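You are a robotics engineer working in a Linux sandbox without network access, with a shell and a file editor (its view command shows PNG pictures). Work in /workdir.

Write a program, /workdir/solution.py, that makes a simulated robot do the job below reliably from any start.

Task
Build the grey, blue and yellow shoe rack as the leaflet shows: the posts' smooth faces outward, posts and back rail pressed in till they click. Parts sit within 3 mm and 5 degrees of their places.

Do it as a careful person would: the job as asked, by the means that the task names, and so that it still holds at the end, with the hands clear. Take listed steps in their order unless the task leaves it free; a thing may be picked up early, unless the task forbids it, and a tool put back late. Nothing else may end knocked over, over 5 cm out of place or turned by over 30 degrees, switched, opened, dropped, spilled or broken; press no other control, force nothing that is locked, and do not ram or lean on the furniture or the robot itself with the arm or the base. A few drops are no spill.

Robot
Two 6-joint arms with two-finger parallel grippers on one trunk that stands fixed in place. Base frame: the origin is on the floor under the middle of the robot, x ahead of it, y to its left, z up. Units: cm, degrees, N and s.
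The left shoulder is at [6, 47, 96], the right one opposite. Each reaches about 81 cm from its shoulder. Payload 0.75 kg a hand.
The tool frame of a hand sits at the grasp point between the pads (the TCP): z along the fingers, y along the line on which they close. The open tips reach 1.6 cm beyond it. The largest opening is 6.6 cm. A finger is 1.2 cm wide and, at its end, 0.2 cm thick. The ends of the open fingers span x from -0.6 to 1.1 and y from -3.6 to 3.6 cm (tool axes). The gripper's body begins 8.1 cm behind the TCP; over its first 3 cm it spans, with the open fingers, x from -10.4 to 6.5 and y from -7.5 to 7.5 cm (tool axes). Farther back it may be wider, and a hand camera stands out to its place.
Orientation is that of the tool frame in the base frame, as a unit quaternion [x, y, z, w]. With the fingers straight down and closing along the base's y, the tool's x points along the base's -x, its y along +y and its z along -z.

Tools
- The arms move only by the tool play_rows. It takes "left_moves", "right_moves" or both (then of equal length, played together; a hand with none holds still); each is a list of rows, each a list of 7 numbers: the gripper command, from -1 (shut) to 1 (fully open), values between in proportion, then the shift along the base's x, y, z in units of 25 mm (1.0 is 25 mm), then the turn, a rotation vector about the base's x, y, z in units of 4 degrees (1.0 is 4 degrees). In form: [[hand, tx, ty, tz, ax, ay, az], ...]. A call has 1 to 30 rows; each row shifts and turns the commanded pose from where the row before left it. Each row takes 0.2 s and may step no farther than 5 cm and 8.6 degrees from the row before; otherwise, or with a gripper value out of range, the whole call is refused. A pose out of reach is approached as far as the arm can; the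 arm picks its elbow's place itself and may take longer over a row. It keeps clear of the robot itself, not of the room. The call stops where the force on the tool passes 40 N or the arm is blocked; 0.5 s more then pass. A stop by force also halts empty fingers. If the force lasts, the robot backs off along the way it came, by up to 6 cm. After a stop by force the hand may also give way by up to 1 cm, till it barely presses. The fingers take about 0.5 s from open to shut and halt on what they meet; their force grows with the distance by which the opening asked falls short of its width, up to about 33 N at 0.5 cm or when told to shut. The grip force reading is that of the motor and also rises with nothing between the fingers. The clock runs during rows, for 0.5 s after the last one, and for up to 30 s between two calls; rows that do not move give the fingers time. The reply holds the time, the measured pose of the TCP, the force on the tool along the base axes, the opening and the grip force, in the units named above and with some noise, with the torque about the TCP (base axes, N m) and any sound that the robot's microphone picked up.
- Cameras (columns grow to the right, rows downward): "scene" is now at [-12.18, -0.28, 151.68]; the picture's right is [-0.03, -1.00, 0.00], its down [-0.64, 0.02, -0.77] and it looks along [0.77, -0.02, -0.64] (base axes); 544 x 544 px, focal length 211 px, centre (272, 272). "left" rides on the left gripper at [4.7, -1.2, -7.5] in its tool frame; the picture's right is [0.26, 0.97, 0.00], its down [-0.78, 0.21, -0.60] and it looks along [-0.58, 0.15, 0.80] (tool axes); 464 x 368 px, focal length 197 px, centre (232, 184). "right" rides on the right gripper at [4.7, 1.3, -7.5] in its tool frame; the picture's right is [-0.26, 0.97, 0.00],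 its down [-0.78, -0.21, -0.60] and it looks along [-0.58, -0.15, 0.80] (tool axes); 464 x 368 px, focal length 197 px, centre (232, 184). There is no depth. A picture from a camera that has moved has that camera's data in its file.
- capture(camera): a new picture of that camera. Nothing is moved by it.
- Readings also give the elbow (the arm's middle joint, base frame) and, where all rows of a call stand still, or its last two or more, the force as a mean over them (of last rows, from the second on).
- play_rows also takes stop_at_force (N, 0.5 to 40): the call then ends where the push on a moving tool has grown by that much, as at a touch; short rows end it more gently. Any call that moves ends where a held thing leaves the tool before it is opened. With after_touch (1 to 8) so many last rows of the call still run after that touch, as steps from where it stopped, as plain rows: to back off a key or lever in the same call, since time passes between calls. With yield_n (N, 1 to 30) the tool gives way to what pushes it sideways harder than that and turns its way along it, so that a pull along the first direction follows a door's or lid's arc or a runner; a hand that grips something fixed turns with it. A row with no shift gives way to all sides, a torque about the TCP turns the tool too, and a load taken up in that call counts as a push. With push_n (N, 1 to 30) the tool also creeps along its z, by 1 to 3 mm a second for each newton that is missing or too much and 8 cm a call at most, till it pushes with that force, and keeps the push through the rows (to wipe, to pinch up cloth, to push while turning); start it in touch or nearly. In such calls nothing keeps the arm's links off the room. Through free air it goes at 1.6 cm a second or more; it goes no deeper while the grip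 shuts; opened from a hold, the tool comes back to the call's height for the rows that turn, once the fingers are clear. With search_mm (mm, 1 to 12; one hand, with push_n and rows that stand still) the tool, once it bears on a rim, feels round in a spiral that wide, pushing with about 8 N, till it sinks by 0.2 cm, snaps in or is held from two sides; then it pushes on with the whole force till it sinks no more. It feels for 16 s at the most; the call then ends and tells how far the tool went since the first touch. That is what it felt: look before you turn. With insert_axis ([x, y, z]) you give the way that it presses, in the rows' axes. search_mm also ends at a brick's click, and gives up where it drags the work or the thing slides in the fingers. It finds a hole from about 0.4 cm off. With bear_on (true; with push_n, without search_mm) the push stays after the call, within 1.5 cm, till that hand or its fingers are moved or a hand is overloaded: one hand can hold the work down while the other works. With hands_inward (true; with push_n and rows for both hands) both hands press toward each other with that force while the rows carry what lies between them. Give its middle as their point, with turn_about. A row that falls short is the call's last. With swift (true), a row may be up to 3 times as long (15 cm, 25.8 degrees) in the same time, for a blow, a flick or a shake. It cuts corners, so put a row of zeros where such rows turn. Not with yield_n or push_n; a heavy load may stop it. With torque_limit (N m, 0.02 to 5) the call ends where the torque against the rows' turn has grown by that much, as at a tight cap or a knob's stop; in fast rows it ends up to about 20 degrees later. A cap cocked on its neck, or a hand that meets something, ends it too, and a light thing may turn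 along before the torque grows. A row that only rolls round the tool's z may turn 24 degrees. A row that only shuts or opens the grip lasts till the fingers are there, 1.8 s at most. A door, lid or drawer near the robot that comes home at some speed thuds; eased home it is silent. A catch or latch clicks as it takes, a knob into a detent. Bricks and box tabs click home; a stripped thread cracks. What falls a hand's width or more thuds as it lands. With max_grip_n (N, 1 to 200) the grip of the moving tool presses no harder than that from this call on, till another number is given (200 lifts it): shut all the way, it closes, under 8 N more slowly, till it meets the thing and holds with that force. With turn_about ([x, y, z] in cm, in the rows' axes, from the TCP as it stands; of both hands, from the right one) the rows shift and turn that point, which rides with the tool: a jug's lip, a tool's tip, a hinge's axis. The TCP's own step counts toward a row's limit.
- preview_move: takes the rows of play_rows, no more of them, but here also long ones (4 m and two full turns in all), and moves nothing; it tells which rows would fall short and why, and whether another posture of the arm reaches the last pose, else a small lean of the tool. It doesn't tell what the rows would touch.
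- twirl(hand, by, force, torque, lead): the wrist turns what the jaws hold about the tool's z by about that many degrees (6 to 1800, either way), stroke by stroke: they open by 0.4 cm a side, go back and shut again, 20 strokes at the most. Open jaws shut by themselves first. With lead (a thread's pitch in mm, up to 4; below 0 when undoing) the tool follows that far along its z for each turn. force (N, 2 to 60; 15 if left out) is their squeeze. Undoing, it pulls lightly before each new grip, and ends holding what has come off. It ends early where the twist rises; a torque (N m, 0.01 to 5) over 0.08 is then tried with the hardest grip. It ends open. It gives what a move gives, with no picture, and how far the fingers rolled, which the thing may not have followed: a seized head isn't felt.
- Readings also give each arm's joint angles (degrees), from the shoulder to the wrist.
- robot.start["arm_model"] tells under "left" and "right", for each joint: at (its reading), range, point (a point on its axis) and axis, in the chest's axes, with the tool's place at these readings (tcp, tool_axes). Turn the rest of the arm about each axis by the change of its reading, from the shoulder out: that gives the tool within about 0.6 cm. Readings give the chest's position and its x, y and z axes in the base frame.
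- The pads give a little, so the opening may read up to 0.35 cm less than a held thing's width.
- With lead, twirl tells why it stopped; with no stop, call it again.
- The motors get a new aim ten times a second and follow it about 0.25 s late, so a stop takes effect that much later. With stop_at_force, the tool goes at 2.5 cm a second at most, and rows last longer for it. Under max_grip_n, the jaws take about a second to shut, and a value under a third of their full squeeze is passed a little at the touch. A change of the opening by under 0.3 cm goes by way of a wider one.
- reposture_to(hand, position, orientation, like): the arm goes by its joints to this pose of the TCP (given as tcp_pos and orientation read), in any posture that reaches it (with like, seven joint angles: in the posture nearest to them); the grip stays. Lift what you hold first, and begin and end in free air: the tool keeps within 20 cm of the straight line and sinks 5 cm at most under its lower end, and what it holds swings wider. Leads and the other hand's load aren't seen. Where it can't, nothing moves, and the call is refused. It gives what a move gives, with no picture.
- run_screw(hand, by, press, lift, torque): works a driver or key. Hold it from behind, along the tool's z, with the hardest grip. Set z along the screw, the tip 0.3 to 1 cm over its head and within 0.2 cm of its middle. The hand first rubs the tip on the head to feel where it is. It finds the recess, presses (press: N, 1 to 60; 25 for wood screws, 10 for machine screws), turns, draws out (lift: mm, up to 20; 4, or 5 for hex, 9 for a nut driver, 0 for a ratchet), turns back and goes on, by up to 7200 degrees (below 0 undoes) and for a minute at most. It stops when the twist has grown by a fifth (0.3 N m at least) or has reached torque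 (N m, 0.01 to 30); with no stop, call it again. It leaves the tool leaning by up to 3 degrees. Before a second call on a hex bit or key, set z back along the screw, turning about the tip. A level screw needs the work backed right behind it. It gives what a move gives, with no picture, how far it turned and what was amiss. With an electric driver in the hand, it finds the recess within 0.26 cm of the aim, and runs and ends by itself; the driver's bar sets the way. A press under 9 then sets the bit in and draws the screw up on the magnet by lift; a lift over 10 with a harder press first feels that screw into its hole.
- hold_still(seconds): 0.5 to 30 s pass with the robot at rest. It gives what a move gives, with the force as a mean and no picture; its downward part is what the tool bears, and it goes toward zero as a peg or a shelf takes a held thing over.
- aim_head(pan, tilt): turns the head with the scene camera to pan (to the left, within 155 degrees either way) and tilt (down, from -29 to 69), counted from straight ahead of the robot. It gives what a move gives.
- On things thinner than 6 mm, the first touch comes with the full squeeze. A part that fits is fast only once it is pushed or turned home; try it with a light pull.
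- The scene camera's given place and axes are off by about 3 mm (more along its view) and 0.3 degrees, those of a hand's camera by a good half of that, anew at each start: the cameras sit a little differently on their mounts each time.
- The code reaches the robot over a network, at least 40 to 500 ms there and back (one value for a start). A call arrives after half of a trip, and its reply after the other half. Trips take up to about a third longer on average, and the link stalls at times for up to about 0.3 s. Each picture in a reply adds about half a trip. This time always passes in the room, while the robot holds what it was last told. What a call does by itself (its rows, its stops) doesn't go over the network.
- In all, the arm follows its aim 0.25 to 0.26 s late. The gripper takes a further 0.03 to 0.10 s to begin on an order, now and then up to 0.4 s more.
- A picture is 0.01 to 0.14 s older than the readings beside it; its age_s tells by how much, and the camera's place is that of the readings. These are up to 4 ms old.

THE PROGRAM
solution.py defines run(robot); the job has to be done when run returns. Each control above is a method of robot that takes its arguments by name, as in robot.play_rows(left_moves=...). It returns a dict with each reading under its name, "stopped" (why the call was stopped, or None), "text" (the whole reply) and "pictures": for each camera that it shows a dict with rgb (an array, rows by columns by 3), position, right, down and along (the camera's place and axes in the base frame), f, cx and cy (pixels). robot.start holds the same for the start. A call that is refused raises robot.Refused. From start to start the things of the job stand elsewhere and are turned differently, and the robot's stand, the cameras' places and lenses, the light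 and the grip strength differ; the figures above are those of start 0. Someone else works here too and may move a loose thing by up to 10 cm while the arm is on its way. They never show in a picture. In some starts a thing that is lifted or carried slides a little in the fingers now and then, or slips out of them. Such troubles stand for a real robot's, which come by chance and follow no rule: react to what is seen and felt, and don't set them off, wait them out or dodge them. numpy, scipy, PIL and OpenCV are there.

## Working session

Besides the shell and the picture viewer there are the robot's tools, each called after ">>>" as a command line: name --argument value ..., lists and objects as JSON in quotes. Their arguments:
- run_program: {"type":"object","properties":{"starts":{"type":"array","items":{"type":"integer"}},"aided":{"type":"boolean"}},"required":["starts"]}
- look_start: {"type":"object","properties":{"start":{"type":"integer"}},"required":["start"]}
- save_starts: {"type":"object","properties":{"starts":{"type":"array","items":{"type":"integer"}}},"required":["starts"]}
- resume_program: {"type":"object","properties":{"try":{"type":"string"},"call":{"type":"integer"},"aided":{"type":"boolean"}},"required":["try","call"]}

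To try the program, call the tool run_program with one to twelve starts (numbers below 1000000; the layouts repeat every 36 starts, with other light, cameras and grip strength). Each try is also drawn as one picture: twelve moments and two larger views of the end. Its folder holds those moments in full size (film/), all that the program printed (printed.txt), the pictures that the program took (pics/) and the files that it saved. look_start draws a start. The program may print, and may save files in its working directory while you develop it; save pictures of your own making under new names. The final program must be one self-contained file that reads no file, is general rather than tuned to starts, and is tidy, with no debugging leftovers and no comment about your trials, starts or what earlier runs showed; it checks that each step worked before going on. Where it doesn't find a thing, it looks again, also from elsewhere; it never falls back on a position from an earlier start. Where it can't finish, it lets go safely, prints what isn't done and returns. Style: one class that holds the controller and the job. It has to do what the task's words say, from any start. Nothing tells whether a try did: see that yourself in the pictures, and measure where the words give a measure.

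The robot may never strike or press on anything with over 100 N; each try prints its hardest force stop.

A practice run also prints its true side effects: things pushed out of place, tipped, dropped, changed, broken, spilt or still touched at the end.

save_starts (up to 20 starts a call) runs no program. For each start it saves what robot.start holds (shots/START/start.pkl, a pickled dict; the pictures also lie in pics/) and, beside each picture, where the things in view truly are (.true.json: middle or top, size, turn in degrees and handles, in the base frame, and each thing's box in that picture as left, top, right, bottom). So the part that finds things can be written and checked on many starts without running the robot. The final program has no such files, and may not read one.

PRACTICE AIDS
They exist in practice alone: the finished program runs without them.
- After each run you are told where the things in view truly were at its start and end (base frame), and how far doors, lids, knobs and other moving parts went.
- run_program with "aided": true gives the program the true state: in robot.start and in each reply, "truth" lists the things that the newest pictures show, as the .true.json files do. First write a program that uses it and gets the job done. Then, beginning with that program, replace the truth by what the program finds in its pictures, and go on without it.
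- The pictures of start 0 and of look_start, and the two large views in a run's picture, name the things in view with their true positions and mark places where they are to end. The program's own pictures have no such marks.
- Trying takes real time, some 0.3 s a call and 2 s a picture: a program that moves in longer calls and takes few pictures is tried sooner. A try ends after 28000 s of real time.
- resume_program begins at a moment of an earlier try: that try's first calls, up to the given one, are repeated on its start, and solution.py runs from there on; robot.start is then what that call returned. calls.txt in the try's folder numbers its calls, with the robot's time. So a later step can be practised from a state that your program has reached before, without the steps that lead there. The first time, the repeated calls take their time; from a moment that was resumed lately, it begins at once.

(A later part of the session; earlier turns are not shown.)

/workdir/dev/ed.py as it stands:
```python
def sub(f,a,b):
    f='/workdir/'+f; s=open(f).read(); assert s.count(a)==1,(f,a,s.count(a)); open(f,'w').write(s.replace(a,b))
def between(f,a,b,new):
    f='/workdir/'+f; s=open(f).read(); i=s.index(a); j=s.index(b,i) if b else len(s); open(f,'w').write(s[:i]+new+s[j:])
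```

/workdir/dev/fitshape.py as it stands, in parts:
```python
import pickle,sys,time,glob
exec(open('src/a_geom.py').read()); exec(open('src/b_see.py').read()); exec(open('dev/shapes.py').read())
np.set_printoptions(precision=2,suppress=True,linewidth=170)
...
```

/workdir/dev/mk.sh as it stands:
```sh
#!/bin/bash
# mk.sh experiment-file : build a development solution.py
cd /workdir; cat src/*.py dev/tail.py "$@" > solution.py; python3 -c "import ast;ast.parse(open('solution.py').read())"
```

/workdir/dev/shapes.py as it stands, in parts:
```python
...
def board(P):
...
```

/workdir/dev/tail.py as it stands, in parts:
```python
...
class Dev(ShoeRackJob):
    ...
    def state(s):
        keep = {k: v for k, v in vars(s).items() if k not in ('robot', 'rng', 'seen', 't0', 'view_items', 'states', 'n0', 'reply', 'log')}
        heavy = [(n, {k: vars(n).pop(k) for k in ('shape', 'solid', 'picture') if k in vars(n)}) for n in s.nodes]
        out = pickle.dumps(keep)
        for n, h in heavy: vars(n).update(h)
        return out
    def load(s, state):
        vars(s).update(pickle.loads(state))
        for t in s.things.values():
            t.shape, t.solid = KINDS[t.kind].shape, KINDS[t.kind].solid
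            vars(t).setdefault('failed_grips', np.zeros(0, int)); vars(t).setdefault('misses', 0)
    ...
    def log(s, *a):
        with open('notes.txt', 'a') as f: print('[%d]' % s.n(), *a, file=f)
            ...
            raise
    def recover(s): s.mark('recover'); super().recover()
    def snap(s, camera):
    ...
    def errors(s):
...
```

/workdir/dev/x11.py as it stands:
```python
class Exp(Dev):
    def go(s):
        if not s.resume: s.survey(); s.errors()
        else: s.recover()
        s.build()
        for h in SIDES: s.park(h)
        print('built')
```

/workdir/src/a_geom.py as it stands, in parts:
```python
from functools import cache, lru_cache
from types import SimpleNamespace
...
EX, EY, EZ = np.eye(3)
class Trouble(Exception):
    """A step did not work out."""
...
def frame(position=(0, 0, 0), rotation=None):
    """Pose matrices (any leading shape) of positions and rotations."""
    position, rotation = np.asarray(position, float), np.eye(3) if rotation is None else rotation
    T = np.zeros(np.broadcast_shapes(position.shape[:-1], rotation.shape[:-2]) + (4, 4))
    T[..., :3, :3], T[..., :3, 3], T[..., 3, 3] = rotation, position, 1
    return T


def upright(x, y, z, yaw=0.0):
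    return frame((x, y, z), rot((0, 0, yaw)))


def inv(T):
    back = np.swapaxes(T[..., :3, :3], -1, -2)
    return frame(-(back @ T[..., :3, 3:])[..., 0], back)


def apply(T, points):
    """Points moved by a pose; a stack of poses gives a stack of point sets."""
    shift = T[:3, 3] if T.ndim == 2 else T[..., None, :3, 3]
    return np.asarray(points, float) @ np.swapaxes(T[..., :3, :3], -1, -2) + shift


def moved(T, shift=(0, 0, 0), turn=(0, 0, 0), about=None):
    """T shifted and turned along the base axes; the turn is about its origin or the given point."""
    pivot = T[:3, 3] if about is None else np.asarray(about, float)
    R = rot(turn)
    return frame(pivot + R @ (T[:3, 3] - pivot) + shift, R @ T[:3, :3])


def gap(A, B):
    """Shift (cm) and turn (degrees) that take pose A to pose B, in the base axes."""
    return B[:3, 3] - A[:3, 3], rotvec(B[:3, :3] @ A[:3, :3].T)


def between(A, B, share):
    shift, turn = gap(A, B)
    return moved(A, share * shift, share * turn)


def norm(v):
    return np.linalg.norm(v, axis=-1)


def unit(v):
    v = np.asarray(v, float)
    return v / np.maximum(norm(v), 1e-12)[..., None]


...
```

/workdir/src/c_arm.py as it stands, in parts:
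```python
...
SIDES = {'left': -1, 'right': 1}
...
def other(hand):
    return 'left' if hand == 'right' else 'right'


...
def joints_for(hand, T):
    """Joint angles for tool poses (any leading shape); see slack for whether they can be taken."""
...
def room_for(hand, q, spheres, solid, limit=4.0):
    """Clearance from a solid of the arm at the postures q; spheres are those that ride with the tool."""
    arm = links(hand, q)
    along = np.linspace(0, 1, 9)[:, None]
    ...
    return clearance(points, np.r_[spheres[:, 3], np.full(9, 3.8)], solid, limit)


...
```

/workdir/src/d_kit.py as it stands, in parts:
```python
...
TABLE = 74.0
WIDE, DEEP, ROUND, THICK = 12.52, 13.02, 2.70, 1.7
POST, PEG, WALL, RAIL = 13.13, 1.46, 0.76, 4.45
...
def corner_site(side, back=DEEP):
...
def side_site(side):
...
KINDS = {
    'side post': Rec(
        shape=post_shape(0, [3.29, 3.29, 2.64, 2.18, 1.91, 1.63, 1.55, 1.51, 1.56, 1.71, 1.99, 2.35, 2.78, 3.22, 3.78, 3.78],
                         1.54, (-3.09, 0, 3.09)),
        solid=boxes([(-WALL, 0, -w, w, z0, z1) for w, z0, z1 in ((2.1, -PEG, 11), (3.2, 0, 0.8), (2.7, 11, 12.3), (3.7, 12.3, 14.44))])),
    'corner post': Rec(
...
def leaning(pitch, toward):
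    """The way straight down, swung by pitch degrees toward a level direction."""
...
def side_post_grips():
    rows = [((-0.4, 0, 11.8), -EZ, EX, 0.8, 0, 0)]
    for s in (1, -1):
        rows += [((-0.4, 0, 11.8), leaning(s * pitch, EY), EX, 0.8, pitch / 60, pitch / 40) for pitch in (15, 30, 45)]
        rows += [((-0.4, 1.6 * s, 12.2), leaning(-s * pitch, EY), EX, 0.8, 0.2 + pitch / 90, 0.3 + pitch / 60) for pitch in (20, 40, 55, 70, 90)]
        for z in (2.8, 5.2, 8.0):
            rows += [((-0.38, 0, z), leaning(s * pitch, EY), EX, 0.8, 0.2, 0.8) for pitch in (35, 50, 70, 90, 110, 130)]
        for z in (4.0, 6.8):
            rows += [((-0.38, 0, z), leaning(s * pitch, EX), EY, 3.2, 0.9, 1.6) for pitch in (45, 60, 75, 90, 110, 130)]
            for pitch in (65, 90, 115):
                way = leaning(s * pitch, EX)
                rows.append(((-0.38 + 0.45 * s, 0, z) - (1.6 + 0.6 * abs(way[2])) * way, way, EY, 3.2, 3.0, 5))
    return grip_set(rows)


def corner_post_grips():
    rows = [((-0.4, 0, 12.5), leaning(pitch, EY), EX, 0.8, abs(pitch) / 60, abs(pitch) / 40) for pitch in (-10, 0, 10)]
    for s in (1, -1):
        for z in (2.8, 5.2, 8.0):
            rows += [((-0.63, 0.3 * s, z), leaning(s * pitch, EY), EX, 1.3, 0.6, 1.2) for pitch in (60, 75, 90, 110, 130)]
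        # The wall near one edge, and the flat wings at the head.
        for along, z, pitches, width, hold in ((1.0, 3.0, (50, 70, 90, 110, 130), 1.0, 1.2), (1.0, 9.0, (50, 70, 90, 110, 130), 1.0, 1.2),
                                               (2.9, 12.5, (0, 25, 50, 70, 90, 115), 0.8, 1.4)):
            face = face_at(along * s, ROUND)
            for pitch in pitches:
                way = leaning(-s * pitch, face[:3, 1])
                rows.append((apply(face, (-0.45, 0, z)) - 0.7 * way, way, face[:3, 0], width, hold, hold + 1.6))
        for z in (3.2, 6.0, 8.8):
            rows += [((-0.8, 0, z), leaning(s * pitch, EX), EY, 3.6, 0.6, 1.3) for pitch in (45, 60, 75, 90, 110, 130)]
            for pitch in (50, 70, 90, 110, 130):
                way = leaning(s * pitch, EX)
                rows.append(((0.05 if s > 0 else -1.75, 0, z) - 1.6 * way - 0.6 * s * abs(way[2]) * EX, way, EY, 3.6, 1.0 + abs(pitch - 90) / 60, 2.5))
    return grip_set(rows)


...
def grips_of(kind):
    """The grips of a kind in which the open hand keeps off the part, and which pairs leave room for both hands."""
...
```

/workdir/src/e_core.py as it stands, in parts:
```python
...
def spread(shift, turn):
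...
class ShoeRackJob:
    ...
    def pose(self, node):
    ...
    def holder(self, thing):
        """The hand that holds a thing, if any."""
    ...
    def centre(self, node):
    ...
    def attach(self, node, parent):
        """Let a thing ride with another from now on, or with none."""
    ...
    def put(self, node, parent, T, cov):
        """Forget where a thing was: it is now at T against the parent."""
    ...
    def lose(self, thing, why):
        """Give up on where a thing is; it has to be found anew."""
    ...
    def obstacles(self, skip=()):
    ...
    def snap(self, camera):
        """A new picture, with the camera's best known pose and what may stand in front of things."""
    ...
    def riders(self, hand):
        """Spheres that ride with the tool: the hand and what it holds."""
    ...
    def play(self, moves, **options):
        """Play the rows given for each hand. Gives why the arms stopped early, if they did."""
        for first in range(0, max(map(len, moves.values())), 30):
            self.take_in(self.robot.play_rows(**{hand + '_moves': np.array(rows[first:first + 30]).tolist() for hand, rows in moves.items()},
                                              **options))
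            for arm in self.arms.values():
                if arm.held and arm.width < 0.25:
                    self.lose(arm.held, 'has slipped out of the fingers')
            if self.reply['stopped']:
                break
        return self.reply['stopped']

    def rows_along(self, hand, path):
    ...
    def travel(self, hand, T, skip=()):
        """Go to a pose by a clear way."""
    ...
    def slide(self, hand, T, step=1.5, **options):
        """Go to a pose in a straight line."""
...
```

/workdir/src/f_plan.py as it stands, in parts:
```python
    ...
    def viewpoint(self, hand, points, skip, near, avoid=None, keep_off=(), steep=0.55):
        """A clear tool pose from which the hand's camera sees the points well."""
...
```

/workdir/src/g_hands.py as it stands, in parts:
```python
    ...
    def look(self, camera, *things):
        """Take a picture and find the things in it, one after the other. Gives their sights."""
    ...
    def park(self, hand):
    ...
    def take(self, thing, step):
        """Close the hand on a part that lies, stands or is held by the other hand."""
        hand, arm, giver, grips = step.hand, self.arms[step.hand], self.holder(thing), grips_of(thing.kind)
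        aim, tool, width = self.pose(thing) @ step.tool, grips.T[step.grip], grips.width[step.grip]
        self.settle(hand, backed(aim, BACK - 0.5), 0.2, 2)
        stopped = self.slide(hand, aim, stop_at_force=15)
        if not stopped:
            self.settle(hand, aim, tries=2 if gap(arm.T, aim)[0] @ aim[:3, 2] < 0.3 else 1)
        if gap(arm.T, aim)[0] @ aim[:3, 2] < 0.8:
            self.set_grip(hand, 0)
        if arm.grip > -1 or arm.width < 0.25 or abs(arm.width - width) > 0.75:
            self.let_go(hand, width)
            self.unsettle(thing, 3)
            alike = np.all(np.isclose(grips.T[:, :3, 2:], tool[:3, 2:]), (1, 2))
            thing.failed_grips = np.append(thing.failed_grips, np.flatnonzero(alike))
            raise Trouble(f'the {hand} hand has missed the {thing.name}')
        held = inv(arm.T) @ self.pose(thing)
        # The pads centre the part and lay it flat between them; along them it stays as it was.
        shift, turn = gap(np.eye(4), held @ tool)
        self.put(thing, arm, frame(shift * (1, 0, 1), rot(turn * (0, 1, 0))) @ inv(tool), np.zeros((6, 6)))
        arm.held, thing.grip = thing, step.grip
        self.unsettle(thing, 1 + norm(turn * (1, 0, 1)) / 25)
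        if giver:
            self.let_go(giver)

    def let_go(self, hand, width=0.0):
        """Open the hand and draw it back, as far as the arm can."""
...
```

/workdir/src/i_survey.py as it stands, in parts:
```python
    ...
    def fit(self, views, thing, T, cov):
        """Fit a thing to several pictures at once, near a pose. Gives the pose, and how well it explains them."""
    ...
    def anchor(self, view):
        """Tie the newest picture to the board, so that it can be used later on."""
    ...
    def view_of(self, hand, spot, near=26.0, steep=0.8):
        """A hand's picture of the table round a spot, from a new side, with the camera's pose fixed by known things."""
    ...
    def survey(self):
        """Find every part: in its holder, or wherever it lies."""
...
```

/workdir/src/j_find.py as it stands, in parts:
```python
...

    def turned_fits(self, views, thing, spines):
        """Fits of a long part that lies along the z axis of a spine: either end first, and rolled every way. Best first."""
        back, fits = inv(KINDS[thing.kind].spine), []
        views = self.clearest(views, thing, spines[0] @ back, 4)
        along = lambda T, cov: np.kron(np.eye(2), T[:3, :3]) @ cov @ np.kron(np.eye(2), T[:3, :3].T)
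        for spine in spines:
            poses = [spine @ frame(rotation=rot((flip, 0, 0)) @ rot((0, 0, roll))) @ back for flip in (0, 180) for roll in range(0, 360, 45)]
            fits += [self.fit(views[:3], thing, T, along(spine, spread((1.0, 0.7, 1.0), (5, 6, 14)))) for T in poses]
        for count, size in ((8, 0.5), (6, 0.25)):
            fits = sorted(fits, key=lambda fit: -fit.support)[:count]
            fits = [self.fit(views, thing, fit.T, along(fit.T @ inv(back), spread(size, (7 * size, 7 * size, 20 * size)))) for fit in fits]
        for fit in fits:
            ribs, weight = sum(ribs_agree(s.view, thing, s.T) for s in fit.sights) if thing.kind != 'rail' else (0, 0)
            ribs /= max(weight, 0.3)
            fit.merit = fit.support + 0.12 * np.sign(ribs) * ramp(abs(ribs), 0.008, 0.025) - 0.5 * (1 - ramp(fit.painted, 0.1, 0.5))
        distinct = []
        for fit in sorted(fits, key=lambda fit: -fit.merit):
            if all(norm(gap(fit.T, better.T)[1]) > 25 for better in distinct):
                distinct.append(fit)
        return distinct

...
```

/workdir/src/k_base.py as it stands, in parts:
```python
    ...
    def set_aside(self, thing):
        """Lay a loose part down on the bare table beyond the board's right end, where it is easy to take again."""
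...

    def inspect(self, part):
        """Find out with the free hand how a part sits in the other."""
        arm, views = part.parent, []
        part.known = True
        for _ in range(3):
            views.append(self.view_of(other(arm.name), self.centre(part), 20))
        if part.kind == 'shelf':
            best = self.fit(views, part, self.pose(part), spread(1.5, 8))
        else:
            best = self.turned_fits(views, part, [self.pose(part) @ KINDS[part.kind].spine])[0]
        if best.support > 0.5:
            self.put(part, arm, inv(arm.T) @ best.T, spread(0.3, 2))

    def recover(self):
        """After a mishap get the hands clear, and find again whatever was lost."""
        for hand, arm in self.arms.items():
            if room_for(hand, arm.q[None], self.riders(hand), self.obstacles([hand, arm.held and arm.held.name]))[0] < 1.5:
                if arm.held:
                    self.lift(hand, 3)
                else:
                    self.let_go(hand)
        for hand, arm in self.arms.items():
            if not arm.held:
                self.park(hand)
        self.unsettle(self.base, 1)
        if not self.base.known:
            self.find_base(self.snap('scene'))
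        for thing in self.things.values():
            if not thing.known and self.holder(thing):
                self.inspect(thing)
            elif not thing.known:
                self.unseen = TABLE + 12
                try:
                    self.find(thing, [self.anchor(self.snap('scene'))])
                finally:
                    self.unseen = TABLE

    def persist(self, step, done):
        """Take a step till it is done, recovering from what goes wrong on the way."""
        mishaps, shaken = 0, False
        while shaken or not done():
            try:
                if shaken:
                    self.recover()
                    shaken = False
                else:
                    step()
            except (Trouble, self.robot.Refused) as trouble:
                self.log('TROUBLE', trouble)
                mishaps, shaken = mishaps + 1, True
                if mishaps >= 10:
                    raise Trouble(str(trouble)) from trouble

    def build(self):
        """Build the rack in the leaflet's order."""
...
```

View /tmp/m.png

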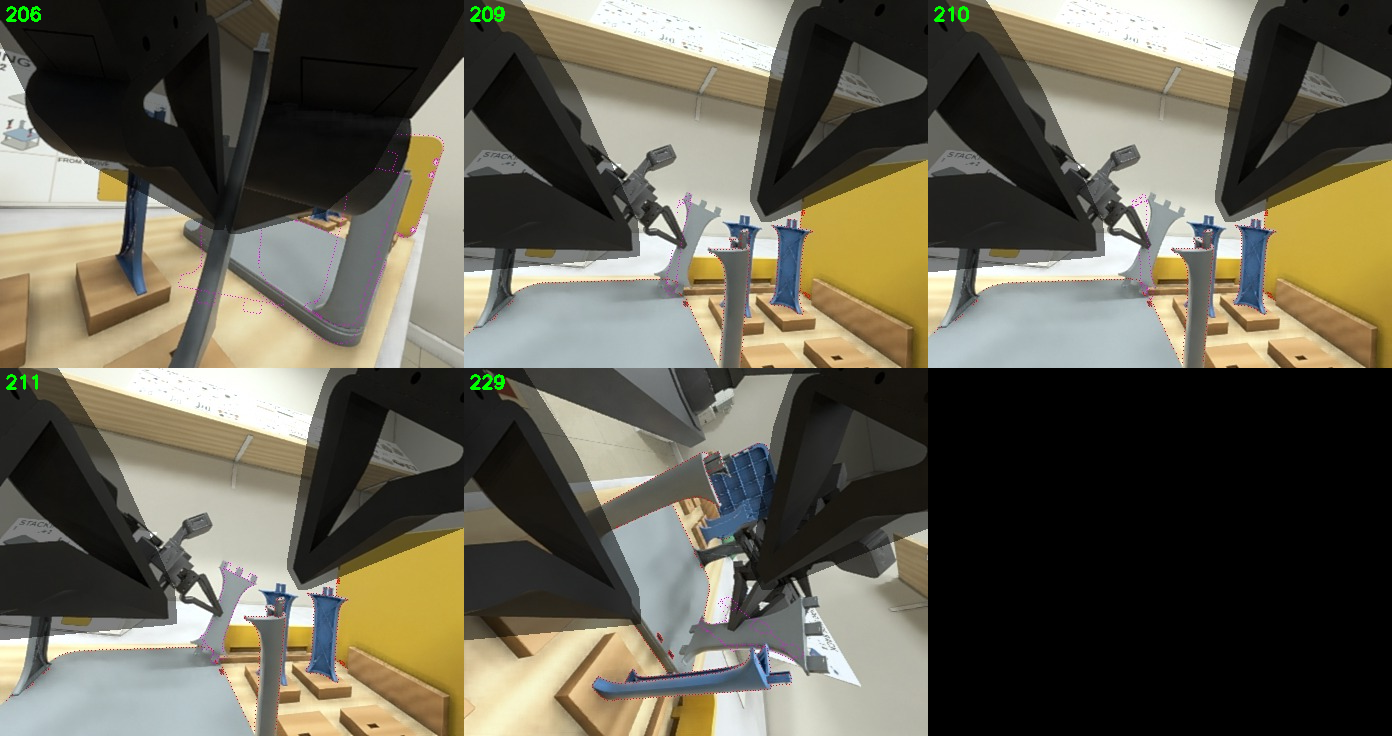

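```bash
cd /workdir && cat > /tmp/e.py <<'E'
exec(open('/workdir/dev/ed.py').read())
sub('src/d_kit.py',"leaning(s * pitch, EX), EY, 3.2, 0.9, 1.6)","leaning(s * pitch, EX), EY, 3.8, 9, 20)")
sub('src/d_kit.py',"way, way, EY, 3.2, 3.0, 5))","way, way, EY, 3.8, 9, 20))")
sub('src/d_kit.py',"way, face[:3, 0], width, hold, hold + 1.6))","way, face[:3, 0], width, hold, 8))")
sub('src/d_kit.py',"1.0 + abs(pitch - 90) / 60, 2.5))","1.0 + abs(pitch - 90) / 60, 6))")
sub('src/e_core.py',"""                    self.lose(arm.held, 'has slipped out of the fingers')
""","""                    self.lose(arm.held, 'has slipped out of the fingers')
                if arm.held and arm.held.known and arm.width < arm.held.width - 1.2:
                    arm.held.known = False
                    raise Trouble(f'the {arm.held.name} has rolled in the fingers')
""")
sub('src/g_hands.py',"arm.held, thing.grip = thing, step.grip","arm.held, thing.grip, thing.width = thing, step.grip, arm.width")
sub('src/j_find.py',"def turned_fits(self, views, thing, spines):","def turned_fits(self, views, thing, spines, flips=(0, 180)):")
sub('src/j_find.py',"for flip in (0, 180) for roll","for flip in flips for roll")
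between('src/k_base.py',"    def inspect(self, part):","    def recover(self):",'''    def inspect(self, part):
        """Find out how a part sits in the fingers: it may have slid, swung between the pads, or rolled."""
        arm, grips = part.parent, grips_of(part.kind)
        part.known, part.width = True, arm.width
        views = [self.view_of(other(arm.name), self.centre(part), 23) for _ in range(3)] + [self.anchor(self.snap(arm.name))]
        poses = [moved(self.pose(part), turn=swing * arm.T[:3, 1], about=arm.T[:3, 3]) for swing in range(-60, 61, 15)]
        if part.kind == 'shelf':
            best = max((self.fit(views, part, T, spread(1.5, 6)) for T in poses), key=lambda fit: fit.support)
        else:
            best = self.turned_fits(views, part, [T @ KINDS[part.kind].spine for T in [self.pose(part), *poses]], (0,))[0]
        self.log('inspect', best.support, *gap(self.pose(part), best.T))
        if best.support > 0.5:
            self.put(part, arm, inv(arm.T) @ best.T, spread(0.3, 2))
            off = part.T @ grips.T
            part.grip = np.argmin(norm(off[:, :3, 3]) + 3 * (1 - off[:, 2, 2]) + 9 * (1 - off[:, 1, 1]) + np.abs(grips.width - arm.width))

''')
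s=open('src/k_base.py').read()
s+='''
    def review(self):
        """Look at the finished rack from both sides. Gives the parts that aren't seen to be in their places."""
        parts = [thing for thing in self.things.values() if thing.fitted]
        points, seen = np.array([self.centre(part) for part in parts]), set()
        for hand in SIDES:
            self.park(hand)
        for hand in [*SIDES, *SIDES]:
            self.travel(hand, self.viewpoint(hand, points, [], 34, 0.7 * unit(points.mean(0) - self.arms[hand].T[:3, 3]), steep=0.25))
            seen |= {s.body for s in self.look(hand, *parts) if s.count >= 15 and s.support >= 0.5}
        return [part.name for part in parts if part not in seen]

    def stand_clear(self):
        """Put down whatever is still held, and take the hands away."""
        for hand, arm in self.arms.items():
            for step in (lambda: arm.held and self.set_aside(arm.held), lambda: arm.held and self.lower(hand), lambda: self.park(hand)):
                with suppress(Trouble, self.robot.Refused):
                    step()

    def lower(self, hand):
        """Lower what a hand holds onto whatever is below it, and let go."""
        arm = self.arms[hand]
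        part, spheres, solid = arm.held, self.riders(hand), self.obstacles([hand, arm.held.name])
        drops = np.arange(0, 60, 0.5)
        room = room_for(hand, joints_for(hand, frame(np.outer(-drops, EZ)) @ arm.T), spheres, solid)
        self.slide(hand, moved(arm.T, -drops[np.argmax(room < 0.1)] * EZ), stop_at_force=10)
        self.attach(part, self.board)
        self.let_go(hand)

    def work(self):
        """Do the job, or as much of it as can be done."""
        try:
            self.persist(self.survey, lambda: self.unseen == TABLE, recover=False)
            self.build()
        except Trouble as trouble:
            left = [thing.name for thing in self.things.values() if not thing.fitted and thing is not self.board]
            print(f'Not finished, since {trouble}. Not in place: {", ".join(left)}.')
            self.stand_clear()
            return
        with suppress(Trouble, self.robot.Refused):
            unsure = self.review()
            print(f'The rack is built, but these are not seen in place: {", ".join(unsure)}.' if unsure else 'The rack is built.')
'''
open('src/k_base.py','w').write(s)
sub('src/k_base.py',"def persist(self, step, done):","def persist(self, step, done, recover=True):")
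sub('src/k_base.py',"mishaps, shaken = mishaps + 1, True","mishaps, shaken = mishaps + 1, recover")
sub('src/a_geom.py',"from functools import","from contextlib import suppress\nfrom functools import")
sub('dev/tail.py',"""        return out
    def play(s""","""        s.monitor()
        return out
    def monitor(s):
        tr = [t for t in s.robot.truth if 'centre' in t]; b = [t for t in tr if t['name'] == 'rack parts board']
        if not b: return
        off = np.r_[s.board.T[:2, 3] - b[0]['centre'][:2], s.board.T[2, 3] - 74.9]; last = vars(Dev).get('last') or {}; Dev.last = last
        mine = [(th, apply(s.pose(th), CENTRE[th.kind]) - off) for th in s.things.values() if th.kind != 'board']
        for t in tr:
            nm = t['name'].replace('back ', '').replace('rack ', ''); c = [(norm(c - t['centre']), th, c) for th, c in mine if th.name.startswith(nm)]
            if not c: continue
            e, th, c = min(c, key=lambda x: x[0])
            if abs(e - last.get(th.name, 0)) > 1.2: last[th.name] = e; s.log('TRUTH', th.name, 'known' if th.known else 'lost', s.holder(th), 'off', (t['centre'] - c).round(1), 'tilt', t.get('tilt'))
    def verdict(s):
        tr = {}
        for name, k, r in s.robot.calls[-12:]:
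            for t in r.get('truth') or []:
                if 'centre' in t: tr[t['name'], tuple(np.round(np.array(t['centre']) / 4))] = t
        g = [t for t in tr.values() if t['name'] == 'grey rack shelf']
        if not g: return
        B = upright(*g[0]['centre'], g[0]['yaw']) @ frame((0, 0, THICK / 2)); out = {}
        for th in s.things.values():
            if th.fitted and th is not s.base:
                z = {'grey': 0, 'blue': 1, 'yellow': 2}[th.colour] * (POST + THICK)
                site = frame() if th.kind == 'shelf' else min([corner_site(1), corner_site(-1), side_site(1), side_site(-1), frame((0, DEEP, 0))], key=lambda T: norm(T[:3, 3] - th.T[:3, 3]))
                c = apply(B @ frame((0, 0, z)) @ site, CENTRE[th.kind]); ts = [t for t in tr.values() if th.name.startswith(t['name'].replace('back ', '').replace('rack ', '')) and norm(c - t['centre']) < 5]
                out[th.name] = '%.2f/%.2f/%s' % (norm((c - ts[-1]['centre'])[:2]), (ts[-1]['centre'] - c)[2], ts[-1].get('tilt')) if ts else '?'
        s.log('VERDICT', *out.values())
    def play(s""")
sub('dev/tail.py',"DOWN = ","CENTRE = {'corner post': (-2.0, 0, 6.49), 'rail': (0, -1.85, 1.53), 'side post': (-0.38, 0, 6.49), 'shelf': (0, 0, -0.85)}\nDOWN = ")
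sub('dev/tail.py',"    def recover(s):","    def survey(s): super().survey(); s.errors()\n    def recover(s):")
open('dev/x12.py','w').write('''class Exp(Dev):
    def go(s):
        if s.resume: s.recover()
        s.work(); s.verdict()
''')
E
python3 /tmp/e.py; dev/mk.sh dev/x12.py; python3 - <<'E'
import pickle,sys,types
from types import SimpleNamespace
m=types.ModuleType('recmod'); m.Rec=type('Rec',(SimpleNamespace,),{}); sys.modules['recmod']=m
L=pickle.load(open('/workdir/runs/029_start17/log.pkl','rb'))
for n,k,r in L['calls'][-8:]:
    if r.get('truth'): print(r['truth'][:3]); break
E
dev/dry2.sh 26,0,11 22,5,19
```

```text
[{'name': 'grey rack shelf', 'centre': [37.5, 12.2, 75.7], 'size': [25.2, 26.2, 1.7], 'yaw': 106.0, 'tilt': 0, 'foot_top_z': [74.9, 76.6]}, {'name': 'grey corner post', 'centre': [30.1, -0.7, 83.1], 'size': [4.4, 4.4, 15.9], 'yaw': -164.0, 'tilt': 0, 'foot_top_z': [75.1, 91.0]}, {'name': 'grey corner post', 'centre': [24.3, 19.1, 83.1], 'size': [4.4, 4.4, 15.9], 'yaw': 107.0, 'tilt': 0, 'foot_top_z': [75.1, 91.0]}]
26  shoves 32 takes 30 calls 447 28 s travel cpu sum 10 max 1 rows mean 30 max 76
0  shoves 23 takes 26 calls 394 18 s travel cpu sum 9 max 1 rows mean 26 max 79
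11  shoves 22 takes 24 calls 372 14 s travel cpu sum 7 max 1 rows mean 28 max 82
61.1 s
22  shoves 10 takes 24 calls 341 20 s travel cpu sum 6 max 0 rows mean 27 max 70
5  shoves 23 takes 21 calls 342 14 s travel cpu sum 8 max 1 rows mean 27 max 83
19  shoves 22 takes 24 calls 359 14 s travel cpu sum 6 max 1 rows mean 26 max 76
48.6 s
```

```bash
cd /workdir && timeout 500 python3 dev/dry.py "
d=dry(state('026_start22')); d.work(); print(d.n(),[d.arms[h].T[:3,3] for h in SIDES])
for nm in ('grey side post 1','blue shelf'):
  d=dry(state('026_start22')); th=d.things[nm]; h=d.fetch(th,[]); d.verbose=True; d.stand_clear(); print(d.centre(th))
  d=dry(state('026_start22')); th=d.things[nm]; h=d.fetch(th,[]); d.verbose=True; d.lower(h); print(d.centre(th))
" 2>&1 | cut -c1-200 | tail -30
```

```text
The rack is built, but these are not seen in place: grey shelf, grey corner post 1, grey corner post 2, blue corner post 1, blue corner post 2, grey side post 1, grey side post 2, blue side post 1, bl
350 [array([22.27,  6.89, 95.71]), array([ 24.88, -22.87, 103.97])]
   [7] MARK aside grey side post 1
   [7] plan 35.0 l(-0,0,8|0.0 0.8 -0.6 w1) > r(1,0,3|-0.9 0.0 0.4 w4)
   [10] take right grey side post 1 [0.8 0.  3.2] [-0.9  0.   0.4] 3.8 at [48.  3. 93.] [ 0.   1.  -0.1]
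   [15]   width 3.8
   [15] plan 23.0 r(1,0,3|-0.9 0.0 0.4 w4)
[ 43.5  -67.66  74.38]
[36.9   9.37 84.63]
   [7] MARK aside blue shelf
   [7] plan 6.2 l(1,-11,-1|0.0 1.0 0.0 w2) > r(-11,-1,-1|1.0 -0.0 0.0 w2)
   [12] take right blue shelf [-10.9  -1.5  -0.8] [ 1. -0.  0.] 1.7 at [ 38.  -6. 102.] [0.9 0.4 0. ]
   [17]   width 1.7
   [17] plan 3.1 r(-11,-1,-1|1.0 -0.0 0.0 w2)
[ 42.85 -68.44  86.6 ]
[42.63 28.87 92.58]
23.9 s
```

```bash
cd /workdir && cat > /tmp/e.py <<'E'
exec(open('/workdir/dev/ed.py').read())
sub('src/k_base.py',"""        for hand in [*SIDES, *SIDES]:
            self.travel(hand, self.viewpoint(hand, points, [], 34, 0.7""","""        for near, hand in product((34, 48), SIDES):
            self.travel(hand, self.viewpoint(hand, points, [], near, 0.7""")
sub('src/a_geom.py',"from types import","from itertools import product\nfrom types import")
E
python3 /tmp/e.py; dev/mk.sh dev/x12.py; timeout 500 python3 dev/dry.py "
d=dry(state('026_start22')); d.work(); print(d.n(),[d.arms[h].T[:3,3] for h in SIDES])" | cut -c1-100
```

```text
The rack is built, but these are not seen in place: grey shelf, grey corner post 1, grey corner post
350 [array([ 14.08,  17.97, 107.06]), array([ 15.31, -28.78, 113.55])]
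21.4 s
```

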